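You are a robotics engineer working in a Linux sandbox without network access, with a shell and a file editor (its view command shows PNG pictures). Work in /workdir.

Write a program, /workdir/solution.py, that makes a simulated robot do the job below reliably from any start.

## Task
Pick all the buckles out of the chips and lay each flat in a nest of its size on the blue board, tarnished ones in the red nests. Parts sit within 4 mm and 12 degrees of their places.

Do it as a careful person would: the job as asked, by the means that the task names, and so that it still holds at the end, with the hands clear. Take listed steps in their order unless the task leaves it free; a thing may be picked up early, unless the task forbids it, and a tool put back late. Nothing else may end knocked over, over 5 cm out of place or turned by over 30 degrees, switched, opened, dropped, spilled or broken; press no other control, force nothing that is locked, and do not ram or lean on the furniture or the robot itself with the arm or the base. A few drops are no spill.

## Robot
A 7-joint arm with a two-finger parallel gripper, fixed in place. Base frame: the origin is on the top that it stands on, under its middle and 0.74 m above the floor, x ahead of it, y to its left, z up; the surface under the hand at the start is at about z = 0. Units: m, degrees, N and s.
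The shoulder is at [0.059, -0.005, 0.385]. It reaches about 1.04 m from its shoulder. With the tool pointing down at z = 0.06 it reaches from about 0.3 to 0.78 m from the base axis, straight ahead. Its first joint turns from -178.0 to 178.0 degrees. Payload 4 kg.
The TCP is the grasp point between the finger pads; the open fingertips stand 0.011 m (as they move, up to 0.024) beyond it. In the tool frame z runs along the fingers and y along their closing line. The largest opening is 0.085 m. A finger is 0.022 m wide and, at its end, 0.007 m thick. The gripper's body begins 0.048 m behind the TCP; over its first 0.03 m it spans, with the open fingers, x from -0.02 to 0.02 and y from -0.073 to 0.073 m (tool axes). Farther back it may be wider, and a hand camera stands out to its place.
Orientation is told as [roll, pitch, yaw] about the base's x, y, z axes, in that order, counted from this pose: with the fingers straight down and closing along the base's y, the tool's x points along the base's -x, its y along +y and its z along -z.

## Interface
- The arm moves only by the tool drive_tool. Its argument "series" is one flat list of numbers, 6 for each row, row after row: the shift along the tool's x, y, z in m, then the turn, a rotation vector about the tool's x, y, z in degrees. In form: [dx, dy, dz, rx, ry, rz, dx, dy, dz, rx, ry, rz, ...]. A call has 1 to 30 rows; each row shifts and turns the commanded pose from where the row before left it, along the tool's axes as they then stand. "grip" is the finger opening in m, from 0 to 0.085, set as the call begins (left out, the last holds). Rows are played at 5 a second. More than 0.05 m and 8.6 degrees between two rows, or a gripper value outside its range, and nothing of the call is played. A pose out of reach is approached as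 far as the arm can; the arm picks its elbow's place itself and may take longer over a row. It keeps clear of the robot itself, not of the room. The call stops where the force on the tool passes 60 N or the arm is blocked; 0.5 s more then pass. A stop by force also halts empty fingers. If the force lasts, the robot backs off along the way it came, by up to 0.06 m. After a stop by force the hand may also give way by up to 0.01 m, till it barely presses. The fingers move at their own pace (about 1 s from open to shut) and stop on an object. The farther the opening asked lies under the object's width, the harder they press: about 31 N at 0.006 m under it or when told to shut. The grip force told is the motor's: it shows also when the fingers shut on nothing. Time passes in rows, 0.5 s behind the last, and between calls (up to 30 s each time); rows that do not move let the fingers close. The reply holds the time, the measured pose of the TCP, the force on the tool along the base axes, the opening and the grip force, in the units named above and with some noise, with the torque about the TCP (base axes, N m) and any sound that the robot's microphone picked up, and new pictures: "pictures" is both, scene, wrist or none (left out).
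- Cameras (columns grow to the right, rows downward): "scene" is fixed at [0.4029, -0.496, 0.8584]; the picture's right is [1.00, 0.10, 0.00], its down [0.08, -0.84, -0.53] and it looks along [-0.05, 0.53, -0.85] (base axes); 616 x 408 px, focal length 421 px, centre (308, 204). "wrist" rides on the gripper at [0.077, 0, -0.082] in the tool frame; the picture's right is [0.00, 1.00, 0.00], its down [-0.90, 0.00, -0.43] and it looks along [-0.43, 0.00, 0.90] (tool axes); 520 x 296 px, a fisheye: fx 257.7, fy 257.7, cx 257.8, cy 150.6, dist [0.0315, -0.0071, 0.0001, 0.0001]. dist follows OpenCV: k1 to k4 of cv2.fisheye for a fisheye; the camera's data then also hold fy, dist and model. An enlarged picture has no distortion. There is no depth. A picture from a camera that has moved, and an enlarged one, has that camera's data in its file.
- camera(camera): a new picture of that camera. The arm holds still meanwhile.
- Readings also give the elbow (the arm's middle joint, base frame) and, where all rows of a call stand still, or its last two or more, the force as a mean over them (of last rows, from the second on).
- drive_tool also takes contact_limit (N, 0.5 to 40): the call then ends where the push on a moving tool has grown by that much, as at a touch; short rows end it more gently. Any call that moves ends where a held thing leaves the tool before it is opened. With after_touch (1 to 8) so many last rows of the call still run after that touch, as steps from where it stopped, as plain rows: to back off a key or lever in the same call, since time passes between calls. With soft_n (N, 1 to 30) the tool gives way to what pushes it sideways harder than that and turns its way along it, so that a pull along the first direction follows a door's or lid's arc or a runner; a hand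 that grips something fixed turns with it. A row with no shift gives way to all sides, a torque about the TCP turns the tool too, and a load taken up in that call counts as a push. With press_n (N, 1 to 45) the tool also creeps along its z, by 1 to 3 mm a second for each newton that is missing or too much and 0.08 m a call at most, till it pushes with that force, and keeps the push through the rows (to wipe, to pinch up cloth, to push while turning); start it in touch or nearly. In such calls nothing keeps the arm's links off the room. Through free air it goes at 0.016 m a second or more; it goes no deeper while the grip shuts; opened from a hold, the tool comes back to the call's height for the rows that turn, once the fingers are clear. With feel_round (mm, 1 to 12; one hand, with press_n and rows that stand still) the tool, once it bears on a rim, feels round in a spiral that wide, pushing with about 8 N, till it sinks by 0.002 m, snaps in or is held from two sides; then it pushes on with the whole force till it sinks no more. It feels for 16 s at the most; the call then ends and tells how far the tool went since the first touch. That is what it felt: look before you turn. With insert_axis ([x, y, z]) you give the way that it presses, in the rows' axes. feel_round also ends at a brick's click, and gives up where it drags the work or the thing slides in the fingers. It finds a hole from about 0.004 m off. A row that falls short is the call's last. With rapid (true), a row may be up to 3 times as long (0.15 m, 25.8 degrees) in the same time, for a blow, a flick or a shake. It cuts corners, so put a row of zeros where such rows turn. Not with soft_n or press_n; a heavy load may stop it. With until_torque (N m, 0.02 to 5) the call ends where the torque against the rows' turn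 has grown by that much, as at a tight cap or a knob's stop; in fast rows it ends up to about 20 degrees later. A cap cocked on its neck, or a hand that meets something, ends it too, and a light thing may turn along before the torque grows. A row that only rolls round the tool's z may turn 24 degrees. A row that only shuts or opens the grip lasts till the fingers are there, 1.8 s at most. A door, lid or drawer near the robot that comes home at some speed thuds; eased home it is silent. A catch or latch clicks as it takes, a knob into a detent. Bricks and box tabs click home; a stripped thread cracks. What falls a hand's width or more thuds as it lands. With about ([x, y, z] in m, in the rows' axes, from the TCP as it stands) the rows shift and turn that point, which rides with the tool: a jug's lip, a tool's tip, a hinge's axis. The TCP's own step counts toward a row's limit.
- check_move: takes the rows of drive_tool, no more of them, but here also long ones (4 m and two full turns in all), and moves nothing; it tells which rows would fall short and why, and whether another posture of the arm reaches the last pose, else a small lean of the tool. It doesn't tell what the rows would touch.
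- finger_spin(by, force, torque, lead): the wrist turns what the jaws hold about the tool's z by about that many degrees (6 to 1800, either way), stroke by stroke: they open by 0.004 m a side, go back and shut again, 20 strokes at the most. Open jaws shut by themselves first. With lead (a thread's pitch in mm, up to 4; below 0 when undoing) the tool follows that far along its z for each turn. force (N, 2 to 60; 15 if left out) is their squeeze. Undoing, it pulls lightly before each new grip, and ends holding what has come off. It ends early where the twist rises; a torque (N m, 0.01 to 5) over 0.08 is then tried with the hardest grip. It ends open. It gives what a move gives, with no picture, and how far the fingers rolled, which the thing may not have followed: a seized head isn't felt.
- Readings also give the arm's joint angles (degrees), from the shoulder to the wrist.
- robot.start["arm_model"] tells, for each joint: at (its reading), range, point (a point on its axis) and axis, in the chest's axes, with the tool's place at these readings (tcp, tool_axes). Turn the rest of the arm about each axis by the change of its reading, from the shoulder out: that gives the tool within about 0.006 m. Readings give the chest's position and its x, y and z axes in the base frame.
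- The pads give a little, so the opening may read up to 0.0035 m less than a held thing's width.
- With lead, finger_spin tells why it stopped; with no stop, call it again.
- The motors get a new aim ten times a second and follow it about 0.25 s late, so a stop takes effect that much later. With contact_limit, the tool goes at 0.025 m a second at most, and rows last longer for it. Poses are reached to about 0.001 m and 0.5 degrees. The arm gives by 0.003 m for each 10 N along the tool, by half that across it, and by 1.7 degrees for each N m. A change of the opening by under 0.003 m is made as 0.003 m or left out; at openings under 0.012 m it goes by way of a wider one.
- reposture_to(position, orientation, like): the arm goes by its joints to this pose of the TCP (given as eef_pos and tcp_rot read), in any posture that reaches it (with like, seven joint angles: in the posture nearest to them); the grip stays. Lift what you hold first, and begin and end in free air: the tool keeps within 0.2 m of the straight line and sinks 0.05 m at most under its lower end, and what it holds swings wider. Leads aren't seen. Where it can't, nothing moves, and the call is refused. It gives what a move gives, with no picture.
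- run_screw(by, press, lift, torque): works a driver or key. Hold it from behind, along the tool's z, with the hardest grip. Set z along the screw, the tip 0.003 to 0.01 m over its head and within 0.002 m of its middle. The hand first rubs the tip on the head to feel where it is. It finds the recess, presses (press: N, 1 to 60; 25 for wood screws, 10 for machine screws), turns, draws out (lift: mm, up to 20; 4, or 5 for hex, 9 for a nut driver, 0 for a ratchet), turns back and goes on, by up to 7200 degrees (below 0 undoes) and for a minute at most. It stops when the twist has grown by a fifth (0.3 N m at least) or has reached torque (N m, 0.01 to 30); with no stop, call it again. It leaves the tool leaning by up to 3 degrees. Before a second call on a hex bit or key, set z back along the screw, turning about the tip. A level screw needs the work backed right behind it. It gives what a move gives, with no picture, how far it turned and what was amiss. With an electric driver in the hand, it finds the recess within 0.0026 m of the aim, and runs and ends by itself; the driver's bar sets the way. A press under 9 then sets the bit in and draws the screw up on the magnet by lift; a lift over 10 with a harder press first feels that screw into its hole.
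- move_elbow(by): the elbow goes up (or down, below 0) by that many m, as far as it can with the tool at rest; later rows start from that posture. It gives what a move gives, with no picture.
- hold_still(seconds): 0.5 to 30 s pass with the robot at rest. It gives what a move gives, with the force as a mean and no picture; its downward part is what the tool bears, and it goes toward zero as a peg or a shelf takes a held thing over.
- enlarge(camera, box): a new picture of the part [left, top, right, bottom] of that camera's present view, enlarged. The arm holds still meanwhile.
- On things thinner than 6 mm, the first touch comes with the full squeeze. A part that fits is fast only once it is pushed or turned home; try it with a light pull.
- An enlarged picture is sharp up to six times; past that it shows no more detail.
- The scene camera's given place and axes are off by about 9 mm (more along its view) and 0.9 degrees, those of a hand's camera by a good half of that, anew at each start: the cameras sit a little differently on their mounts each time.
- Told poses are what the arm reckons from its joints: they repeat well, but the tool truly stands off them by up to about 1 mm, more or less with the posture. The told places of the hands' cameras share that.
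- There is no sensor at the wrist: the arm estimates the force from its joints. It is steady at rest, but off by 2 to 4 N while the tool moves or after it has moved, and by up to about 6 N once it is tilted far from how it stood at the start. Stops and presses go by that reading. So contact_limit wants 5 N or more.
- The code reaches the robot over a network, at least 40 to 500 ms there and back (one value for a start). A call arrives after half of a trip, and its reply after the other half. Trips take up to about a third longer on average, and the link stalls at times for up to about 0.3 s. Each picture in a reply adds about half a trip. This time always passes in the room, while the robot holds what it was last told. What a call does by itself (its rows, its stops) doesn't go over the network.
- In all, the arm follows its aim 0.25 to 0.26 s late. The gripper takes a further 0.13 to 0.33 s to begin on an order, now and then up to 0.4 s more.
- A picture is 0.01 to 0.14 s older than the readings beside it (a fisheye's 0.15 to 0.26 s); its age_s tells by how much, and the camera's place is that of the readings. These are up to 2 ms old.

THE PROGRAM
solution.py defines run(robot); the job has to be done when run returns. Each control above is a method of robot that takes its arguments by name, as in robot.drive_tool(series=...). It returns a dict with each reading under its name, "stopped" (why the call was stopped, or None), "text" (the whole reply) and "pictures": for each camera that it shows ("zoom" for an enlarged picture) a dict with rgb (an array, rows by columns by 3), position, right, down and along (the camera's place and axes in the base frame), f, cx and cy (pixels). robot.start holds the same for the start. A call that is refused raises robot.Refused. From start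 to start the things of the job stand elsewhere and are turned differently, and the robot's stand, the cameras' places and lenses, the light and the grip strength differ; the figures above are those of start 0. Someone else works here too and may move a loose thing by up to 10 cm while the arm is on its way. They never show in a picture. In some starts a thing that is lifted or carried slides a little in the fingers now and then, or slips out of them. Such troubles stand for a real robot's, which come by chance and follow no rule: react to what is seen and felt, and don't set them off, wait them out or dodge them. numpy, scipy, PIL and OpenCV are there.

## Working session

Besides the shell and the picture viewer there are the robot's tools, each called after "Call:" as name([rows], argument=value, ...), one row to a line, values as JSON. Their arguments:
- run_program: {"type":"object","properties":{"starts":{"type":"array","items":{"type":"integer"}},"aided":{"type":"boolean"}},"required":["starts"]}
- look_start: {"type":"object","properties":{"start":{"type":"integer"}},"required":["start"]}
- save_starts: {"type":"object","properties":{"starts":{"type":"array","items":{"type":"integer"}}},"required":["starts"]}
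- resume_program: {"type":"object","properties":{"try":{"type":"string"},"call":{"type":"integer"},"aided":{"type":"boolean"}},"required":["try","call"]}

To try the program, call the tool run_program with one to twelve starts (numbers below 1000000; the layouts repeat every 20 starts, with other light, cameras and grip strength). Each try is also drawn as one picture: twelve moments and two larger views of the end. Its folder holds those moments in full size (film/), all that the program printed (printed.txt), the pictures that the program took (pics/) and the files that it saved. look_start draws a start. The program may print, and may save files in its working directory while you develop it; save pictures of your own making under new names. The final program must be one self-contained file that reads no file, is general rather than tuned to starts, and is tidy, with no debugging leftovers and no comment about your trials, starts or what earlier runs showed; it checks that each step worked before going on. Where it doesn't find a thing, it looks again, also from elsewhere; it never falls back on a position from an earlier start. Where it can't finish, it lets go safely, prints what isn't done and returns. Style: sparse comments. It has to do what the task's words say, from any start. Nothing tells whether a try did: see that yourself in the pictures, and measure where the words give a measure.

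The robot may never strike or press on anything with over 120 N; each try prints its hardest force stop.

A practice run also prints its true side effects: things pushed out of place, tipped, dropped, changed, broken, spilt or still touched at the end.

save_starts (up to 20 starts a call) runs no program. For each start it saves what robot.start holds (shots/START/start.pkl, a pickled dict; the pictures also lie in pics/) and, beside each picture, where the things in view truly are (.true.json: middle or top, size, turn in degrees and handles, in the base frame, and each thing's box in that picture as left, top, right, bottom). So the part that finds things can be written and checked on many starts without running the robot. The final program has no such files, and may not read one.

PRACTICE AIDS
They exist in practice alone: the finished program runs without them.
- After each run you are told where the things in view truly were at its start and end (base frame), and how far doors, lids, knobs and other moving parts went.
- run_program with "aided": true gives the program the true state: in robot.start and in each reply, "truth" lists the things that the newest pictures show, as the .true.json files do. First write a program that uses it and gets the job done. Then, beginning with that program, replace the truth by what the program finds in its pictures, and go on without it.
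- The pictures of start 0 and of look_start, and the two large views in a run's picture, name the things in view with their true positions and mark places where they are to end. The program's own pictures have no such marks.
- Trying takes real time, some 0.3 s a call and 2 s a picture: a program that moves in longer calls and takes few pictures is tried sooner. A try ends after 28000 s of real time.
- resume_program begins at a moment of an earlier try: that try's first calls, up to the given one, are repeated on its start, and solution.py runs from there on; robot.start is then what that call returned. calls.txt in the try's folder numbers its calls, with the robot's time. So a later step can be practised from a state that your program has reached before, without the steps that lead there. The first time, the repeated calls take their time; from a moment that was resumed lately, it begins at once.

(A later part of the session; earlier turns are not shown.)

```bash
cd /workdir; cat src/h_job.py | head -520
```

```text
# ---------------------------------------------------------------- the job

KINDS = ('large', 'medium', 'small', 'tarnished')
STATIONS = [(x, y) for y in (-0.23, -0.27) for x in (0.40, 0.47, 0.33, 0.54)]
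MOST_TRIES, MOST_SHOVES, MOST_PICKUPS, MOST_STEPS = 16, 12, 8, 220
MOST_RISK = (0.3, 0.4, np.inf, 0)  # of a grip in the tray, in turn; where none is so safe the buckle is shifted
HIGHEST_DROP = 0.011


def count_near(places, place):
    return sum(apart(place, other) < 0.02 for other in places)


class Job:
    def __init__(self, robot):
        self.room = Room()
        self.arm = Arm(robot, self.room)
        self.loose, self.strays = [], []
        self.pickups, self.shifted = [], []  # where strays were gone for, and where and how far things were pushed
        self.doubts = []  # where close looks found no buckle
        self.steps = 0

    @property
    def seated(self):
        return [nest.buckle for nest in self.room.board.nests if nest.buckle]

    @property
    def fresh_strays(self):
        return [thing for thing in self.strays if count_near(self.pickups, thing.pose.p) < 3]

    @property
    def wanted_sizes(self):
        return sorted({nest.size for nest in self.open_nests()})

    def open_nests(self, kind=None):
        return [nest for nest in self.room.board.nests if not nest.buckle and kind in (None, nest.kind)]

    def free_nests(self, kind):
        """The open nests that no loose buckle lies on."""
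        board = self.room.board
        return [nest for nest in self.open_nests(kind) if not any(
            (np.abs(board.pose.local(b.outline)[:, :2] - nest.place[:2]) < nest.half - MM).all(1).any()
            for b in self.loose)]

    def on_table(self, buckle):
        return self.room.ground(buckle.pose.p[None])[0] == 0

    def has_to_wait(self, buckle):
        """Whether no nest is free for a buckle that is in nobody's way."""
        return not self.free_nests(buckle.kind) and self.room.board.height(buckle.pose.p[None])[0] == 0

    # -------- finding things

    def find_kit(self):
        arm, room = self.arm, self.room
        scene = View(arm.robot.start['pictures']['scene'])
        room.tray = Tray.find([scene])
        arm.insist(arm.move(arm.pose.at_height(max(0.34, arm.pose.p[2]))))
        places = [room.tray.pose((0, -0.02, 0.32))] if room.tray else []
        views = []
        for place in places + [about('z', angle) @ (0.45, 0, 0.34) for angle in (0, 30, -30, -60)]:
            for heading in (240, 180, 130):
                if arm.travel(Pose(place, aimed(bearing(place - SHOULDER) + heading)), grip=WIDE_OPEN):
                    views.append(arm.wide_view())
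            room.tray, room.board = Tray.find(views), Board.find(views + [scene])
            if room.tray and room.board:
                room.sheet = Sheet(room.board)
                arm.gains = room.tray.gains(views)
                if self.calibrate():
                    room.tray.align(views, (0.005, 0.002))
                    return
            room.board = None
        raise Setback('the tray and the board were not found')

    def calibrate(self):
        arm, board = self.arm, self.room.board
        views = [arm.look_at(board.pose((*place, SEAT)), 0.24, 0.105, board.pose.yaw + heading, slant)
                 for heading, place, slant in ((180, (0.06, 0.0), 15), (270, (0.0, 0.05), 0),
                                               (90, (-0.03, 0.05), 0), (0, (0.07, 0.05), 15))]
        if not board.calibrate(views, arm.mount):
            return False
        self.room.sheet = Sheet(board)
        views = []
        for x in (0.0, 0.25):
            arm.face(board.pose((x, 0.17, 0.03)), 0.42, board.pose.yaw + 90, 30)
            views.append(arm.wide_view())
        self.room.sheet.align(views)
        note('sheet', board.pose.local(self.room.sheet.foot.p).round(3), round(wrap(self.room.sheet.foot.yaw - board.pose.yaw), 1))  # DEV
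        return True

    def scan(self, centre, heading=None, slant=0.0, least=0.25):
        """Looks round the centre and adds the buckles there to the loose ones; tells whether any was new."""
        room, centre = self.room, np.array([*centre[:2], 0.0])
        centre[2] = 0.017 if room.ground(centre[None])[0] else 0.003
        try:
            view = self.arm.look_at(centre, 0.34, 0.1, heading, slant)
        except Setback:
            return False
        seated = self.seated

        def needed(place):
            return least if room.tray.holds(place) else 0.42 + 0.16 * any(apart(b.pose.p, place) < 0.04 for b in seated)

        found = search(view, centre, 0.085, self.wanted_sizes, seated, slants=3 * (slant > 20), places=14, choices=2)
        added = self.add([buckle for buckle in found if buckle.score > needed(buckle.pose.p)], view)
        self.watch(view, centre, 0.1)
        return added

    def add(self, found, view):
        """Adds those buckles to the loose ones that are not known yet; tells whether there was any."""
        def is_new(buckle):
            place = buckle.pose.p
            return (self.room.sheet.gap(np.linspace(place, view.pose.p)).min() > 0.004 and count_near(self.doubts, place) < 2
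                    and not any(b.size == buckle.size and apart(b.pose.p, place) < 0.008 for b in self.loose + self.seated))

        found = list(filter(is_new, found))
        for buckle in found:
            buckle.clean = self.steps == 0
        self.loose = distinct(self.loose + found)
        return any(buckle in self.loose for buckle in found)

    def watch(self, view, centre, half):
        """Notes and returns what lies about on the table or board."""
        things = [thing for thing in strays(view, self.room, centre, half, self.loose + self.seated)
                  if self.room.sheet.gap(thing.pose.p[None])[0] > 0.025]
        self.strays = [old for old in self.strays if all(apart(old.pose.p, new.pose.p) > 0.015 for new in things)] + things
        if things: note('  STRAYS', things); keep(self, 'stray', Buckle('small', things[0].pose), view)  # DEV
        return things

    def scan_round(self, point):
        """Looks for a buckle that has left this place."""
        for shift in ((0, 0), (1, 1), (1, -1), (-1, 1), (-1, -1)):
            if self.scan(point[:2] + 0.075 * np.array(shift)):
                return

    def survey_tray(self, round_number):
        """Looks over the tray: from above, then a little aslant, then toward its walls for a buckle that leans on one."""
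        tray, slant = self.room.tray.pose, 15 * (round_number % 3)
        self.loose = [buckle for buckle in self.loose if not self.room.tray.holds(buckle.pose.p)]
        for x, y in ((-1, 1), (0, 1), (1, 1), (1, -1), (0, -1), (-1, -1)):
            headings = {bearing((x, 2 * y)), bearing((2 * x, y))} if slant > 20 else [-90 - 70 * round_number]
            for heading in headings:
                self.scan(tray((0.112 * x, 0.064 * y, 0)), tray.yaw + heading, slant, 0.2 if round_number else 0.25)
        note('survey', len(self.loose), *[f'\n   {b}' for b in self.loose])  # DEV

    def survey_table(self):
        """Looks over the board and the table round it and the tray."""
        room = self.room
        places = [room.board.pose((x, y, 0)) for x in np.arange(-0.24, 0.7, 0.16) for y in (0.08, -0.08, -0.24)]
        for place in sorted(places, key=lambda place: apart(place, room.board.pose((0.15, -0.05, 0)))):
            if len(self.loose) < len(self.open_nests()) and not room.tray.holds(place, 0.04) and np.hypot(*place[:2]) > 0.15:
                self.scan(place)

    def look_for_buckles(self, round_number):
        self.survey_tray(round_number)
        if round_number % 2:
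            self.survey_table()

    def inspect(self, expected):
        """The buckle as close looks find it, with the pictures."""
        arm, size, views, candidates, buckle = self.arm, expected.size, [], [expected], expected
        place, tray = expected.pose.p, self.room.tray

        def likelihood(candidate):
            turned = expected.clean and candidate.pose.R[:, 1] @ expected.pose.R[:, 1] < 0
            buried = max(0, -0.003 - candidate.outline[:, 2].min())
            return (candidate.score + 0.12 * (candidate in guessed) - 0.15 * turned - 30 * buried
                    - candidate.is_one_of(self.seated, views[0]))

        looks = [(0, 0), (50, 20), (-100, 20)]
        for turn_by, slant in looks[expected.tries // 3 % 2:][:2]:
            heading, face = lean_and_heading(arm.pose.R)[1] + turn_by, buckle.frame.R[:, 2]
            if tray.holds(place) and expected.frame.tilt > 60:
                behind = buckle.frame.tilt > 80 and face @ (place - tray.pose.p) > 0
                heading, slant = bearing(face if behind else -face) + (25 if views else -25), 32
            elif expected.steep and views:
                heading = bearing(-face)
            views.append(arm.look_at(place, 0.15, 0.6 * SIZES[size][1] + 0.022, heading, slant))
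            keep(self, 'inspect', expected, views[-1])  # DEV
            guessed, candidates = expected.by_guesses(views), [buckle.refit(views) for buckle in candidates]
            if max(map(likelihood, guessed + candidates)) < 0.75:
                found = search(views[-1], place, 0.018, [size], self.seated, 2 + 2 * expected.steep, places=3, choices=3)
                candidates += [expected.at(buckle.pose).refit(views) for buckle in found]
            clearest = max(candidates, key=lambda candidate: candidate.score)
            if self.on_table(clearest) and clearest.pose.p[2] < 0.008:
                guessed += clearest.laid_flat(views)
            buckle = max(guessed + candidates, key=likelihood)
            note('  seen', buckle, 'guessed' * (buckle in guessed), round(max(b.score for b in candidates), 2), truth(self, buckle.pose.p))  # DEV
            if buckle.score > 0.6:
                break
        return buckle, views

    def check_side(self, buckle, views):
        """The buckle with the side up that its arch shows in slanted looks, and whether they leave no doubt."""
        heading, lead = lean_and_heading(self.arm.pose.R)[1], 0
        heading += wrap(2 * (buckle.frame.yaw - heading)) / 2
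        for turn_by in (0, 90, 180, 270):
            views.append(self.arm.look_at(buckle.pose.p, 0.15, 0.75 * SIZES[buckle.size][1] + 0.02, heading + turn_by, 40))
            keep(self, 'side', buckle, views[-1])  # DEV
            up, down = (max(buckle.at(pose.shifted(z * UP)).refit(views[-1:]).score for z in (-MM, 0, MM))
                        for pose in (buckle.frame, buckle.frame @ FLIPPED))
            lead += up - down
            note('  side', 'up', round(up, 2), 'down', round(down, 2))  # DEV
            if abs(lead) > 0.1 and max(up, down) > 0.66:
                break
        return buckle.at(buckle.frame if lead > 0 else buckle.frame @ FLIPPED).refit(views), abs(lead) > 0.1

    def examine(self, buckle, views):
        """A buckle on the table, with the side that is up and whether it is clear of chips."""
        (buckle, sure), length = self.check_side(buckle, views), SIZES[buckle.size][1]
        things = self.watch(views[-1], buckle.pose.p, 0.75 * length + 0.03)
        buckle.clean = ((sure or buckle.tries > 8) and buckle.frame.tilt < 6 and not buckle.laden
                        and all(apart(thing.pose.p, buckle.pose.p) > 0.65 * length + 0.015 for thing in things))
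        note('  examined', buckle, 'things', len(things), 'clean', buckle.clean)  # DEV
        if buckle.clean:
            level = Pose((*buckle.pose.p[:2], SIZES[buckle.size][2] / 2), about('z', buckle.frame.yaw))
            buckle.pose = level if buckle.face_up else level @ FLIPPED
        return buckle

    # -------- moving one buckle

    def handle(self, expected):
        """Brings a buckle one step on; wherever it ends up it is among the loose ones until it is seen seated."""
        room, board = self.room, self.room.board
        expected.tries += 1
        buckle, views = self.inspect(expected)
        needed = 0.2 if room.tray.holds(buckle.pose.p) or expected.steep and buckle.steep else 0.35
        if count_near([other.pose.p for other in self.seated], buckle.pose.p):
            needed = 0.45
        missing = buckle.score < needed or buckle.is_one_of(self.seated, views[0])
        if missing and expected.guesses and expected.misses < 2:
            expected.misses += 1
            return
        self.loose.remove(expected)
        if missing:
            self.doubts += [expected.pose.p] * (not room.tray.holds(expected.pose.p))
            if expected.score > 0.35 or expected.guesses:
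                self.scan_round(expected.pose.p)
            return
        self.loose.append(buckle)
        for nest in self.open_nests(buckle.kind):
            if apart(board.pose(nest.place), buckle.pose.p) > 0.048:
                continue
            lying = (board.seen_in(views[-1], buckle.pose.p) @ nest.seat).inverse() @ buckle.pose
            note('  by nest', (nest.place[:2] / MM).round(), (lying.p / MM).round(1), round(lying.yaw, 1), round(lying.tilt, 1), truth(self, buckle.pose.p, nest))  # DEV
            if (abs(lying.p) < np.array([2.8, 2.8, 2.3]) * MM).all() and lying.tilt < 6 and abs(lying.yaw) < 8:
                if not buckle.clean:
                    self.loose[-1] = buckle = self.check_side(buckle, views)[0]
                if buckle.face_up:
                    nest.buckle, buckle.clean = buckle, True
                    self.loose.remove(buckle)
                    return
            elif buckle.shoves < MOST_SHOVES and self.shove(buckle, nest, lying):
                return
        if self.on_table(buckle):
            buckle.clean = False
            if room.is_open(buckle.pose.p) and not buckle.steep:
                self.loose[-1] = buckle = self.examine(buckle, views)
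        if self.has_to_wait(buckle) or (self.on_table(buckle) and not buckle.clean and self.fresh_strays and buckle.tries % 3):
            return
        nest = self.pick(buckle, views)
        if not (self.arm.held.clean and buckle.face_up and self.place(nest)):
            self.set_down()

    def target(self, kind):
        """The free nest of that kind that is easiest to reach and has been tried least."""
        nests = [nest for nest in self.free_nests(kind) if nest_grips(self.room, nest)]
        return min(nests, key=lambda nest: (nest.tries // 3, nest.grips[0][0]), default=None)

    def grip_options(self, buckle, views):
        """Grips with their tool poses and the nest that they are meant for, the best first."""
        if self.on_table(buckle) and buckle.clean and buckle.misses % 3 < 2:
            nest, grips = self.target(buckle.kind) if buckle.face_up else None, []
            if nest:
                grips = [grip for cost, grip in nest.grips if cost < nest.grips[0][0] + 2]
                grips = np.roll(grips, -(nest.tries // 2))
            elif not buckle.face_up:
                grips = [Grip(buckle.size, heading, 62, 0, SIZES[buckle.size][2] / 2) for heading in (90, 270)]
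< truncated lines 279-280 >
....width + PLAY).tips)) < 1.2 * MM:
                    yield nest, grip, buckle.frame @ grip.tool
        self.note_tops(buckle, views[-1], 0.05)
        in_tray = self.room.tray.holds(buckle.pose.p)
        options = pick_grips(self.room, buckle, views, MOST_RISK[buckle.misses % 4 if in_tray else 2])
        yield from ((None, grip, tool) for grip, tool in itertools.islice(options, 0 if in_tray else buckle.misses % 3, None))

    def note_tops(self, thing, view, half):
        """Notes what a finger must not land on round the thing; chips are looked for only in the tray."""
        room, place = self.room, thing.pose.p
        others = [b.outline[::3] for b in self.loose + self.seated if b is not thing and apart(b.pose.p, place) < 0.09]
        room.tops = np.vstack([flat_tops(view, place, half) if room.tray.holds(place) else np.zeros((0, 4)),
                               *(np.insert(outline, 3, 0.4, 1) for outline in others)])

    def pick(self, buckle, views):
        """Lifts the buckle; returns the nest that the grip was chosen for, if any."""
        arm, room = self.arm, self.room

        def journeys():
            for nest, grip, tool in self.grip_options(buckle, views):
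                way = way_down(room, tool, grip.width + PLAY)
                if way:
                    opening = grip.width + (0.03 if room.admits(way[0], grip.width + 0.03) else PLAY)
                    yield (way[0], [*way[1:], tool], opening), (nest, grip, [*way, tool])

        in_tray = room.tray.holds(buckle.pose.p)
        choice = (in_tray or buckle.misses % 5 < 4) and arm.reach(itertools.islice(journeys(), 12))
        if not choice:
            buckle.misses, buckle.clean = buckle.misses + 1, False
            buckle.pose = buckle.pose.shifted(self.shift(buckle))
            raise Setback('the buckle has to be shifted first')
        nest, grip, way = choice
        note('  grip', grip, 'for', nest and (nest.place[:2] / MM).round())  # DEV
        view, shift = arm.close_view(buckle.pose.p, 0.75 * SIZES[buckle.size][1] + 0.008), np.zeros(3)
        if buckle.exposed(view)[0].mean() > 0.6:
            again = buckle.refit([view], shift=0.002, depth=0.0005, tilt=0.03)
            note('  again', again)  # DEV
            if again.score < 0.35 * buckle.score:
                buckle.misses += 1
                raise Setback('the buckle has moved')
            shift = (again.pose.p - buckle.pose.p) * (1, 1, 0)
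        way = [pose.shifted(shift) for pose in way]
        sunken = in_tray and (buckle.misses or way[-1](Hand.at(grip.width).soles)[:, 2].min() < CHIP_TOP - 0.5 * MM)
        gripped, closed = self.close_on(grip, way), arm.pose
        if not gripped or sunken and not arm.ease_up(way[-2].p[2]):
            self.note_miss(buckle, closed(Hand.at(grip.width + PLAY).soles), views)
            arm.grip(grip.width + PLAY)
            raise Setback('the fingers missed')
        hold = closed.inverse() @ buckle.pose.shifted(shift)
        self.loose.remove(buckle)
        arm.held, arm.held_width = buckle.at(Pose(hold.p * (1, 0, 1), hold.R)), arm.opening
        arm.held.shoves, arm.held.misses, arm.held.guesses = 0, 0, []
        arm.held.clean = buckle.clean and not (sunken or buckle.laden or grip.rough)
        arm.back_out()
        if in_tray and not grip.rough:
            arm.insist(arm.grip(grip.width - SQUEEZE))
            note('  squeezed', round(arm.opening / MM, 1), arm.reply['grip_force'])  # DEV
        if buckle.laden or in_tray:
            if not arm.held.clean:
                self.shed()
            if not grip.rough:
                self.check_hold(0.15)
        return nest

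    def close_on(self, grip, way):
        """Goes down the way and grips, among chips only lightly; tells whether the buckle is between the fingers."""
        arm, room, (near, tool) = self.arm, self.room, way[-2:]
        arm.way_back = way[-2::-1]
        arm.follow([], rest=1, grip=grip.width + PLAY)
        if len(way) > 3:
            arm.insist(arm.move_through(way[1:-1], 0.005, contact_limit=12))
        arm.insist(arm.settle(near, contact_limit=12))
        arm.move(tool, 0.0025, rest=2, contact_limit=12)
        if arm.pose.p[2] - tool.p[2] < 2.5 * MM:
            arm.close_gently(grip.width - PINCH * (1 + grip.rough))
            if grip.fits(arm.opening) and not (grip.rough or room.tray.holds(tool.p)):
                arm.grip(grip.width - SQUEEZE)
            elif grip.fits(arm.opening) and 1 < arm.reply['grip_force'] < 4.5:
                arm.grip(arm.opening - PINCH - 0.5 * MM)
        note('  closed', round(arm.opening / MM, 1), 'of', round(grip.width / MM, 1), 'high', round((arm.pose.p - tool.p)[2] / MM, 1), arm.reply['grip_force'])  # DEV
        return grip.fits(arm.opening) and arm.reply['grip_force'] > 4

    def note_miss(self, buckle, soles, views):
        """Keeps in mind where the fingers stood, since a chip may have been in their way."""
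        buckle.misses += 1
        if self.room.tray.holds(buckle.pose.p):
            weights = 0.1 + colour_map(views, 'chip', soles[None] + 2 * MM * UP)[0][0]
            self.room.snags = np.vstack([self.room.snags, np.c_[soles + 2 * MM * UP, 0.8 * weights / weights.sum()]])

    def ranked_shifts(self, thing, in_tray):
        """The shifts that bring a thing to more open ground, the best first; those that have failed count for less."""
        room, place = self.room, thing.pose.p
        failed = [unit(shift) for start, shift in self.shifted if apart(start, place) < 0.005]

        def cost(shift):
            hindrance = 0.01 * crowding(room, thing, shift) if in_tray else room.hindrance(place, shift)
            return hindrance + 0.008 * sum(max(unit(shift) @ way, 0) ** 4 for way in failed) + 0.002 * self.arm.random.normal()

        lengths = (0.008, 0.014, 0.02, 0.03) if in_tray else (0.02, 0.04, 0.06)
        return sorted((about('z', angle) @ (length, 0, 0) for angle in range(0, 360, 15) for length in lengths), key=cost)

    def shift(self, thing):
        """Pushes or draws what lies out of the fingers' reach toward open ground; returns how far it may have gone."""
        arm, room, place = self.arm, self.room, thing.pose.p
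        in_tray, room.tops = isinstance(thing, Buckle) and room.tray.holds(place), np.zeros((0, 4))
        if in_tray:
            self.note_tops(thing, arm.look_at(place, 0.25, 0.075), 0.07)
            room.snags[:, 3] *= 0.6
        shifts, batch = self.ranked_shifts(thing, in_tray), 4 if in_tray else 12
        third = count_near([start for start, _ in self.shifted], place) % 3 == 2
        methods = (push_ways, drag_ways) if third == in_tray else (drag_ways, push_ways)
        ways = ((method, way) for start in range(0, 36, batch) for method in methods for shift in shifts[start:start + batch]
                for way in itertools.islice(method(room, thing, shift), 0, 4, 3))
        choice = arm.reach(itertools.islice((((way[0], way[1:], 0), (method, way)) for method, way in ways), 10))
        if not choice:
            return np.zeros(3)
        method, (*way, first, last) = choice
        note('  DRAG', method.__name__, (place / MM).round(), ((last.p - first.p) / MM).round(), 'lean', np.degrees(np.linalg.norm(lean_and_heading(first.R)[0])).round(), 'turn', round(wrap(lean_and_heading(first.R)[1] - bearing(last.p - first.p))))  # DEV
        self.shifted.append((place, last.p - first.p))
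        self.doubts, arm.way_back = [], way[::-1]
        arm.insist(arm.move_through([*way[1:], first.shifted(0.006 * UP)], 0.005, contact_limit=8))
        if method is push_ways:
            arm.skim(first, last, 0.006)
        else:
            arm.scrape(first.shifted(np.clip(room.rise(first(Hand.at(0).tips)) + 0.5 * MM, -0.008, 0) * UP), last.p - first.p)
        moved = (arm.pose.p - first.p) * (1, 1, 0)
        arm.way_back = way_down(room, first.shifted(moved), 0) or [pose.shifted(moved) for pose in way]
        arm.way_back.reverse()
        arm.back_out()
        return 0.85 * moved

    def shed(self):
        """Tips the held buckle over the tray and shakes it, so that chips on it fall back."""
        arm, room = self.arm, self.room
        heading, centre = lean_and_heading(arm.pose.R)[1], arm.pose(arm.held.pose.p)
        inside = room.tray.pose(room.tray.pose.local(centre).clip((-0.11, -0.07, 0.05), (0.11, 0.07, 0.05)))
        leans = (-45, -30, 62) if wrap(2 * flat_lean(arm.held.pose)) > 16 else (62, 55, -45)
        for lean, turn_by in itertools.product(leans, (0, 45, -45, 90, -90, 135, -135, 180)):
            R = aimed(heading + turn_by, lean)
            tipped = Pose(inside - R @ arm.held.pose.p, R)
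            if (abs(R[2] @ arm.held.pose.R[:, 2]) < 0.8 and room.admits(tipped, arm.opening)
                    and 10 < winding(tipped) < 350 and arm.travel(tipped)):
                note('  shed', lean, round(flat_lean(arm.held.pose)))  # DEV
                arm.insist(arm.follow([tipped.shifted(s * 0.006 * R[:, 0]) for s in (1, -1, 1, -1, 0)], rest=2))
                return

    def check_hold(self, doubt):
        """Measures where the buckle sits in the fingers; a change has to gain more score than doubt."""
        arm = self.arm
        expected = arm.held.at(arm.pose @ arm.held.pose)
        view = arm.close_view(expected.pose.p + 0.012 * arm.pose.R[:, 2], 0.75 * SIZES[expected.size][1] + 0.016)
        seen = expected.refit([view], depth=0.001)
        if seen.score < 0.7:
            seen = max(seen, find_held(view, expected), key=lambda buckle: buckle.score)
        change = expected.pose.inverse() @ seen.pose  # DEV
        note('  held', seen, 'was', round(expected.judge([view]).score, 2), 'change', (change.p / MM).round(1), np.degrees(turn_vector(change.R)).round(1), truth(self, seen.pose.p))  # DEV
        if seen.score < 0.2:
            raise Setback('no buckle shows in the fingers')
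        if seen.score > max(0.3, expected.judge([view]).score + doubt):
            arm.held.pose = arm.pose.inverse() @ seen.pose
        return view

    def place(self, planned):
        """Lays the held buckle in a nest, or short of it, if the grip allows it."""
        arm, room = self.arm, self.room
        if planned:
            planned.tries += 1
            options = [best_placement_in(room, planned, arm.held.pose, arm.opening)]
        else:
            options = [Placement(room, nest, arm.held.pose, arm.opening) for nest in self.free_nests(arm.held.kind)]
            options = sorted((p for p in options if p.way and p.drop < HIGHEST_DROP), key=lambda p: p.cost)
        placement = arm.reach(((p.way[0], p.way[1:]), p) for p in options if p)
        if placement is None:
            return False
        nest, (free, far, near, _) = placement.nest, placement.way
        nest.tries += not planned
        note('  place', nest.kind, (nest.place[:2] / MM).round(), 'drop', round(placement.drop / MM, 1), 'short', placement.short)  # DEV
        rim = arm.held.outline[::4]
        look = next((pose for pose in between(near, far, 0.005, 6) + [free]
                     if not hidden(pose(CAMERA.p), pose(rim), [BASE_PLATE]).any()), free)
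        arm.way_back = [far, free]
        arm.insist(arm.move_through([far, look], rest=2))
        view = self.check_hold(0)
        board = room.board.seen_in(view, room.board.pose(nest.place))
        note('  board off', ((room.board.pose.local(board(nest.place)) - nest.place) / MM).round(1))  # DEV
        placement = best_placement_in(room, nest, arm.held.pose, arm.opening)
        if placement is None or placement.drop > HIGHEST_DROP:
            arm.back_out()
            return False
        note('  final drop', round(placement.drop / MM, 1), 'short', placement.short, 'gap', round(min(room.body_gap(t, arm.opening + PLAY) for t in placement.way) / MM, 1))  # DEV
        correction = np.clip(board(nest.place) - room.board.pose(nest.place), -MM, MM)
        free, far, near, release = (pose.shifted(correction) for pose in placement.way)
        on_the_way = min(between(near, far, 0.005, 6), key=lambda pose: np.linalg.norm(pose.p - arm.pose.p))
        arm.way_back = [on_the_way, far, free]
        arm.insist(arm.move_through([on_the_way, near], 0.004, rest=1, contact_limit=10))
        arm.way_back = [near, far, free]
        arm.settle(near, 0.004, 0.3 * MM, contact_limit=8)
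        if placement.drop < placement.clear - 0.3 * MM:
            arm.move(release, 0.002, rest=2, contact_limit=8)
        note('  release off', ((arm.pose.p - release.p) / MM).round(1))  # DEV
        arm.held.expect(room.board.pose @ nest.seat, placement.short, placement.short)
        self.release(arm.held.pose)
        return True

    def release(self, pose):
        arm = self.arm
        self.loose.append(arm.held.at(pose))
        arm.held, self.doubts = None, []
        arm.grip(arm.opening + PLAY)
        arm.back_out()

    def set_down(self):
        """Lays the held buckle on the table, face up if it can be, and turned for the grip that it needs next."""
        arm, room, held = self.arm, self.room, self.arm.held
        nest = self.target(held.kind)
        next_grip = nest.grips[0][1] if nest else Grip(held.size, 90, 0, 0, SIZES[held.size][2] / 2)
        hand = Hand.at(arm.opening + PLAY)
        rim, body = held.outline, hand.body
        backmost = next(lean for lean in range(-48, 1, 2)
                        if (body @ aimed(0, lean)[2]).min() > (np.vstack([rim, hand.soles]) @ aimed(0, lean)[2]).min() + 0.002)
        for side in (Pose(), FLIPPED):
            hold = held.pose @ side
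            excess = np.clip(flat_lean(hold), backmost, 62) - flat_lean(hold)
            if abs(excess) < 80:
                break
            next_grip = Grip(held.size, 90, 62, 0, SIZES[held.size][2] / 2)
        tipped = Pose(hold.p, about('y', -excess) @ hold.R)
        options = []
        for (x, y), yaw in itertools.product(STATIONS, range(0, 360, 15)):
            lying = Pose(room.board.pose((x, y, SIZES[held.size][2] / 2)), about('z', yaw))
            tool, regrip = lying @ tipped.inverse(), lying @ next_grip.tool
            points = np.vstack([tool(hand.soles), tool(rim), tool(body) - 0.003 * UP])
            tool = tool.shifted((0.5 * MM - points[:, 2].min()) * UP)
            nearest = min((apart(other.pose.p, lying.p) for other in self.loose + self.strays), default=1)
            if nearest > 0.05 and room.admits(tool, arm.opening + PLAY) and room.admits(regrip, next_grip.width + 0.03):
                span = np.linalg.norm(wrist_of(regrip) - SHOULDER)
                cost = (abs(winding(tool) - arm.wound) / 150 + abs(winding(regrip) - winding(tool)) / 150
                        + abs(span - 0.45) / 0.1 + 5 * (not 25 < winding(regrip) < 345)
                        + 5 * (apart(arm.tip, lying.p) < 0.06) + 10 * (nearest < 0.075))
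                options.append((cost, len(options), lying, tool))
        for _, _, lying, tool in sorted(options)[:60:3]:
```

```bash
cd /workdir; sed -n '276,283p;520,760p' src/h_job.py
```

```text
                grips = np.roll(grips, -(nest.tries // 2))
            elif not buckle.face_up:
                grips = [Grip(buckle.size, heading, 62, 0, SIZES[buckle.size][2] / 2) for heading in (90, 270)]
            for grip in grips:
                if self.room.rise((buckle.frame @ grip.tool)(Hand.at(grip.width + PLAY).tips)) < 1.2 * MM:
                    yield nest, grip, buckle.frame @ grip.tool
        self.note_tops(buckle, views[-1], 0.05)
        in_tray = self.room.tray.holds(buckle.pose.p)
        for _, _, lying, tool in sorted(options)[:60:3]:
            hover = tool.shifted(0.035 * UP)
            if room.admits(hover, arm.opening + PLAY) and arm.travel(hover, [tool]):
                note('  set down', 'excess', round(excess), 'flat lean', round(flat_lean(hold)), 'low', round(tool(rim)[:, 2].min() / MM, 1))  # DEV
                arm.way_back = [hover]
                arm.insist(arm.move(tool.shifted(0.006 * UP), 0.012))
                arm.move(tool, 0.002, rest=2, contact_limit=8)
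                self.release(lying @ side)
                return
        raise Setback('no place to lay it down')

    def shove(self, buckle, nest, lying):
        """Pushes a buckle that lies short of its nest toward it with the shut fingers."""
        arm, room = self.arm, self.room
        if not (lying.p[1] > 1.5 * MM and abs(lying.p[0]) < 0.008 and abs(lying.yaw) < 30 and lying.tilt < 40
                and lying.p[2] > 1.5 * MM):
            return False
        seat, (_, length, thickness) = room.board.pose @ nest.seat, SIZES[nest.size]
        contact, goal, facing = stroke_for(lying, nest.size)
        beyond = contact[1] > FAR_WALL + 1.5 * MM
        low, back = REST + thickness if beyond else OVER_WALL, unit((contact - goal) * (1, 1, 0))
        run_up = 0.005 + 0.5 * max(seat(contact)[2] - low - 0.002, 0)
        start = np.r_[seat(contact + run_up * back)[:2], low + 0.6 * MM * (not beyond)]
        deepest, *ends = [np.r_[seat(goal + spare * MM * back)[:2], low] for spare in (0, 2, 3, 4, 5)]
        way = arm.reach(((way[0], way[1:], 0), (*way[:-1], way[-1].shifted(deepest - end)))
                        for end in ends for way in itertools.islice(shove_ways(room, start, end, facing), 0, 9, 3))
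        if not way:
            return False
        free, far, above, first, last = way
        note('  shove', (contact[:2] / MM).round(1), 'to', (goal[:2] / MM).round(1), 'low', round(low / MM, 1), 'lean', np.degrees(np.linalg.norm(lean_and_heading(free.R)[0])).round(), 'skew', round(wrap(lean_and_heading(free.R)[1] - seat.yaw - 90)), 'gap', round(room.body_gap(last, 0) / MM, 1))  # DEV
        buckle.expect(seat, max(lying.p[1] - contact[1] + goal[1], 0), lying.p[1])
        buckle.shoves, buckle.tries = buckle.shoves + 1, buckle.tries - 1
        arm.way_back = [far, free]
        arm.insist(arm.move_through([far, above], rest=1))
        arm.way_back = [above, far, free]
        arm.skim(first, last, 0.0045 if beyond or facing else 0.002)
        arm.back_out()
        return True

    # -------- keeping order

    def put_back(self):
        """Lets go of whatever the fingers hold low over a free part of the tray."""
        arm, tray = self.arm, self.room.tray.pose
        spots = [tray((x, y, CHIP_TOP)) for x in np.linspace(-0.11, 0.11, 5) for y in (-0.07, 0, 0.07)]
        spots.sort(key=lambda spot: (any(apart(spot, b.pose.p) < 0.06 for b in self.loose), apart(spot, arm.tip)))
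        below = arm.held.outline[:, 2].max() if arm.held else 0
        for spot, turn_by in itertools.product(spots[:4], (0, 90, -90)):
            height = max(below, fingertip(arm.opening)) + 0.01
            if arm.travel(Pose(spot + height * UP, aimed(lean_and_heading(arm.pose.R)[1] + turn_by))):
                break
        held, arm.held = arm.held, None
        if held:
            held.clean = False
            self.loose.append(held.at((arm.pose @ held.pose).at_height(CHIP_TOP)))
        arm.grip(arm.opening + 0.02)
        arm.move(arm.pose.shifted(0.03 * UP))

    def take_up(self, thing, attempt):
        """Closes on a stray thing and lifts it; tells whether the fingers got there."""
        arm, room = self.arm, self.room
        opening, options = 0.03 if thing.is_chip else min(thing.length + 0.016, WIDE_OPEN), []
        twist = (0, 90, 0, 45)[attempt % 4] if thing.is_chip else 90
        tips = np.vstack([Hand.at(width).tips for width in np.arange(opening, 0, -0.012)])
        for lean, turn_by, shift in itertools.product((0, 30, 55), range(0, 360, 15), (0, -0.004, 0.004, -0.008, 0.008)):
            heading = thing.pose.yaw + twist + turn_by
            R = aimed(heading, lean)
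            tool = Pose(thing.pose.p + about('z', heading) @ (shift, 0, 0) - R @ (-0.007 * (lean > 0), 0, fingertip(0.01) - 0.004), R)
            points = tool(tips)
            rises = [b.outline[:, 2].max() - points[:, 2].min() for b in self.loose + self.seated
                     if (abs(b.pose.local(points)[:, :2]) < SIZES[b.size][:2] / 2 + MM).all(1).any()]
            rise = max([room.rise(points), *rises]) + 1.2 * MM
            tool = tool.shifted(rise * UP)
            if room.admits(tool, opening) and 15 < winding(tool) < 345:
                cost = abs(wrap(2 * turn_by)) / (40 if thing.is_chip else 3) + (points[:, 2].min() + rise) / MM + (shift / 0.004) ** 2
                options.append((cost + lean / 6, len(options), tool))
        ways = (way_down(room, tool, opening) + [tool] for _, _, tool in sorted(options) if way_down(room, tool, opening))
        way = arm.reach(((way[0], way[1:], opening), way) for way in itertools.islice(ways, 0, 15, 3))
        if not way or attempt == 5:
            self.shift(thing)
            return False
        arm.way_back = way[-2::-1]
        arm.move_through(way[1:], 0.005, rest=2, contact_limit=10)
        arm.close_gently(max(thing.width * (0.55, 0.55, 0.35)[attempt % 3], 0.002), 0.0042)
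        note('  take up', thing, 'width', round(arm.opening / MM, 1), arm.reply['grip_force'], 'high', round((arm.pose.p - way[-1].p)[2] / MM, 1), 'lean', np.degrees(np.linalg.norm(lean_and_heading(arm.pose.R)[0])).round())  # DEV
        if arm.opening > 0.025:
            self.hold_upright(thing)
        arm.back_out()
        note('  lifted', round(arm.opening / MM, 1), arm.reply['grip_force'])  # DEV
        return True

    def hold_upright(self, thing):
        """Squeezes a buckle that stands on its edge; the opening tells its size and which way it stands."""
        arm = self.arm
        arm.grip(arm.opening - SQUEEZE)
        size, axis = min(itertools.product(SIZES, (0, 1)), key=lambda pair: abs(SIZES[pair[0]][pair[1]] - arm.opening))
        height = self.room.ground(thing.pose.p[None])[0] + SIZES[size][1 - axis] / 2
        arm.held = Buckle(size, Pose((0, 0, arm.pose.p[2] - height), about('y', 90) @ about('z', 90 - 90 * axis)))
        arm.held.score, arm.held_width = 0.5, arm.opening

    def clear_away(self, expected):
        """Looks closely at something that lies where nothing should, and puts it where it belongs."""
        arm, place = self.arm, expected.pose.p
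        self.strays.remove(expected)
        attempt = count_near(self.pickups, place)
        self.pickups.append(place)
        view = arm.look_at(place, 0.16, 0.06)
        things = self.watch(view, place, 0.055)
        if not things:
            self.pickups = [other for other in self.pickups if apart(other, place) > 0.02]
            return
        thing = min(things, key=lambda thing: apart(thing.pose.p, place))
        if not thing.coloured and self.open_nests():
            centre = np.r_[thing.pose.p[:2], 0.025 if self.room.board.height(thing.pose.p[None])[0] else 0.011]
            found = search(view, centre, 0.02, self.wanted_sizes, self.seated, slants=4, places=3, choices=4)
            note('  wedged?', found[:2])  # DEV
            if self.scan(centre) or self.add([buckle for buckle in found[:1] if buckle.score > 0.25], view):
                return
        self.doubts = []
        if self.take_up(thing, attempt):
            if arm.held:
                self.set_down()
            else:
                self.put_back()

    def look_round(self):
        """Looks over the board and all the table for things that have dropped there."""
        board, tray = self.room.board.pose, self.room.tray.pose
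        places = [board((x, 0, SEAT)) for x in (-0.06, 0.07)]
        places += [board((x, y, 0)) for x, y in ((-0.23, -0.1), (-0.22, 0.17), (0.0, -0.28), (0.25, -0.28), (0.5, -0.28),
                                                 (0.72, -0.28), (0.72, -0.03), (0.72, 0.22), (0.48, 0.24))]
        for place in places + [tray((0.13 * x, 0.1 * y, 0)) for x, y in ((1, 1), (1, -1), (-1, -1), (-1, 1))]:
            if base_gap(place[None])[0] > 0:
                with contextlib.suppress(Setback):
                    self.watch(self.arm.look_at(place, 0.32, 0.15), place, 0.14)

    def recover(self):
        """Gets the hand empty and into free air."""
        arm = self.arm
        place, lost = arm.tip, arm.lost
        if lost:
            arm.held = None
        arm.way_back, way = [], arm.way_back
        if way:
            arm.move_through(way, 0.006, contact_limit=15)
        arm.lift_elbow(0.03)
        higher = arm.pose.shifted(0.03 * UP)
        if self.room.clearance(arm.pose, arm.opening) < min(self.room.clearance(higher, arm.opening), MM):
            arm.move(higher, 0.006, contact_limit=15)
        if arm.held:
            self.put_back()
        elif lost:
            self.scan_round(place)

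    def attempt(self, step, *arguments):
        try:
            if self.arm.flipped:
                self.arm.straighten()
            return step(*arguments)
        except Setback as setback:
            note('SETBACK', str(setback)[:100])  # DEV
        for _ in range(3):
            try:
                return self.recover()
            except Setback as setback:
                note('SETBACK again', str(setback)[:100])  # DEV

    def work(self):
        """Deals with what lies outside the tray first, then with the next buckle in it."""
        while self.steps < MOST_STEPS:
            buckles = [b for b in self.loose if b.tries < (1 if self.has_to_wait(b) else MOST_TRIES)]
            buckle = min(buckles, default=None, key=lambda b: (self.has_to_wait(b), b.tries // 6, self.room.tray.holds(b.pose.p),
                                                               b.misses, KINDS.index(b.kind), -b.score))
            things = [thing for thing in self.strays if count_near(self.pickups, thing.pose.p) < MOST_PICKUPS]
            things = self.fresh_strays or things * (not buckle or bool(self.room.tray.holds(buckle.pose.p)))
            if things:
                note('CLEAR', things[0])  # DEV
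                self.steps += 1
                self.attempt(self.clear_away, things[0])
            elif buckle and self.open_nests():
                note('HANDLE', buckle, 'open', len(self.open_nests()))  # DEV
                self.steps += 1
                self.attempt(self.handle, buckle)
            else:
                return

    def recheck(self):
        """Looks at every seated buckle once more."""
        self.loose = [buckle for buckle in self.loose if not self.room.tray.holds(buckle.pose.p)]
        for nest in self.room.board.nests:
            buckle, nest.buckle = nest.buckle, None
            buckle.tries = 0
            self.loose.append(buckle)
            self.attempt(self.handle, buckle)
        self.work()

    def retire(self):
        arm = self.arm
        if arm.held:
            arm.held = None
            arm.grip(arm.opening + PLAY)
        heading = lean_and_heading(arm.pose.R)[1]
        if not any(arm.travel(Pose(self.room.tray.pose((0, -0.05, 0.25)), aimed(heading + turn_by)), grip=WIDE_OPEN)
                   for turn_by in (0, 90, -90)):
            arm.move(arm.pose.shifted(0.05 * UP), contact_limit=10)

    def run(self):
        try:
            self.find_kit()
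        except Setback as setback:
            print(f'Nothing was done: {setback}.')
            return
        for round_number in range(6):
            for buckle in self.loose:
                buckle.tries = 0
            if any(self.free_nests(kind) for kind in KINDS):
                self.attempt(self.look_for_buckles, round_number)
            self.work()
            self.attempt(self.look_round)
            self.work()
            if not self.open_nests():
                self.recheck()
            if not self.open_nests():
                break
        self.attempt(self.retire)
        if self.open_nests():
            print('Not done: no buckle is seated in these nests:', ', '.join(nest.kind for nest in self.open_nests()))
        if self.strays:
            print('Not done: something may still lie beside the tray, at', *(thing.pose.p[:2].round(3) for thing in self.strays))


def run(robot):
    Job(robot).run()
```

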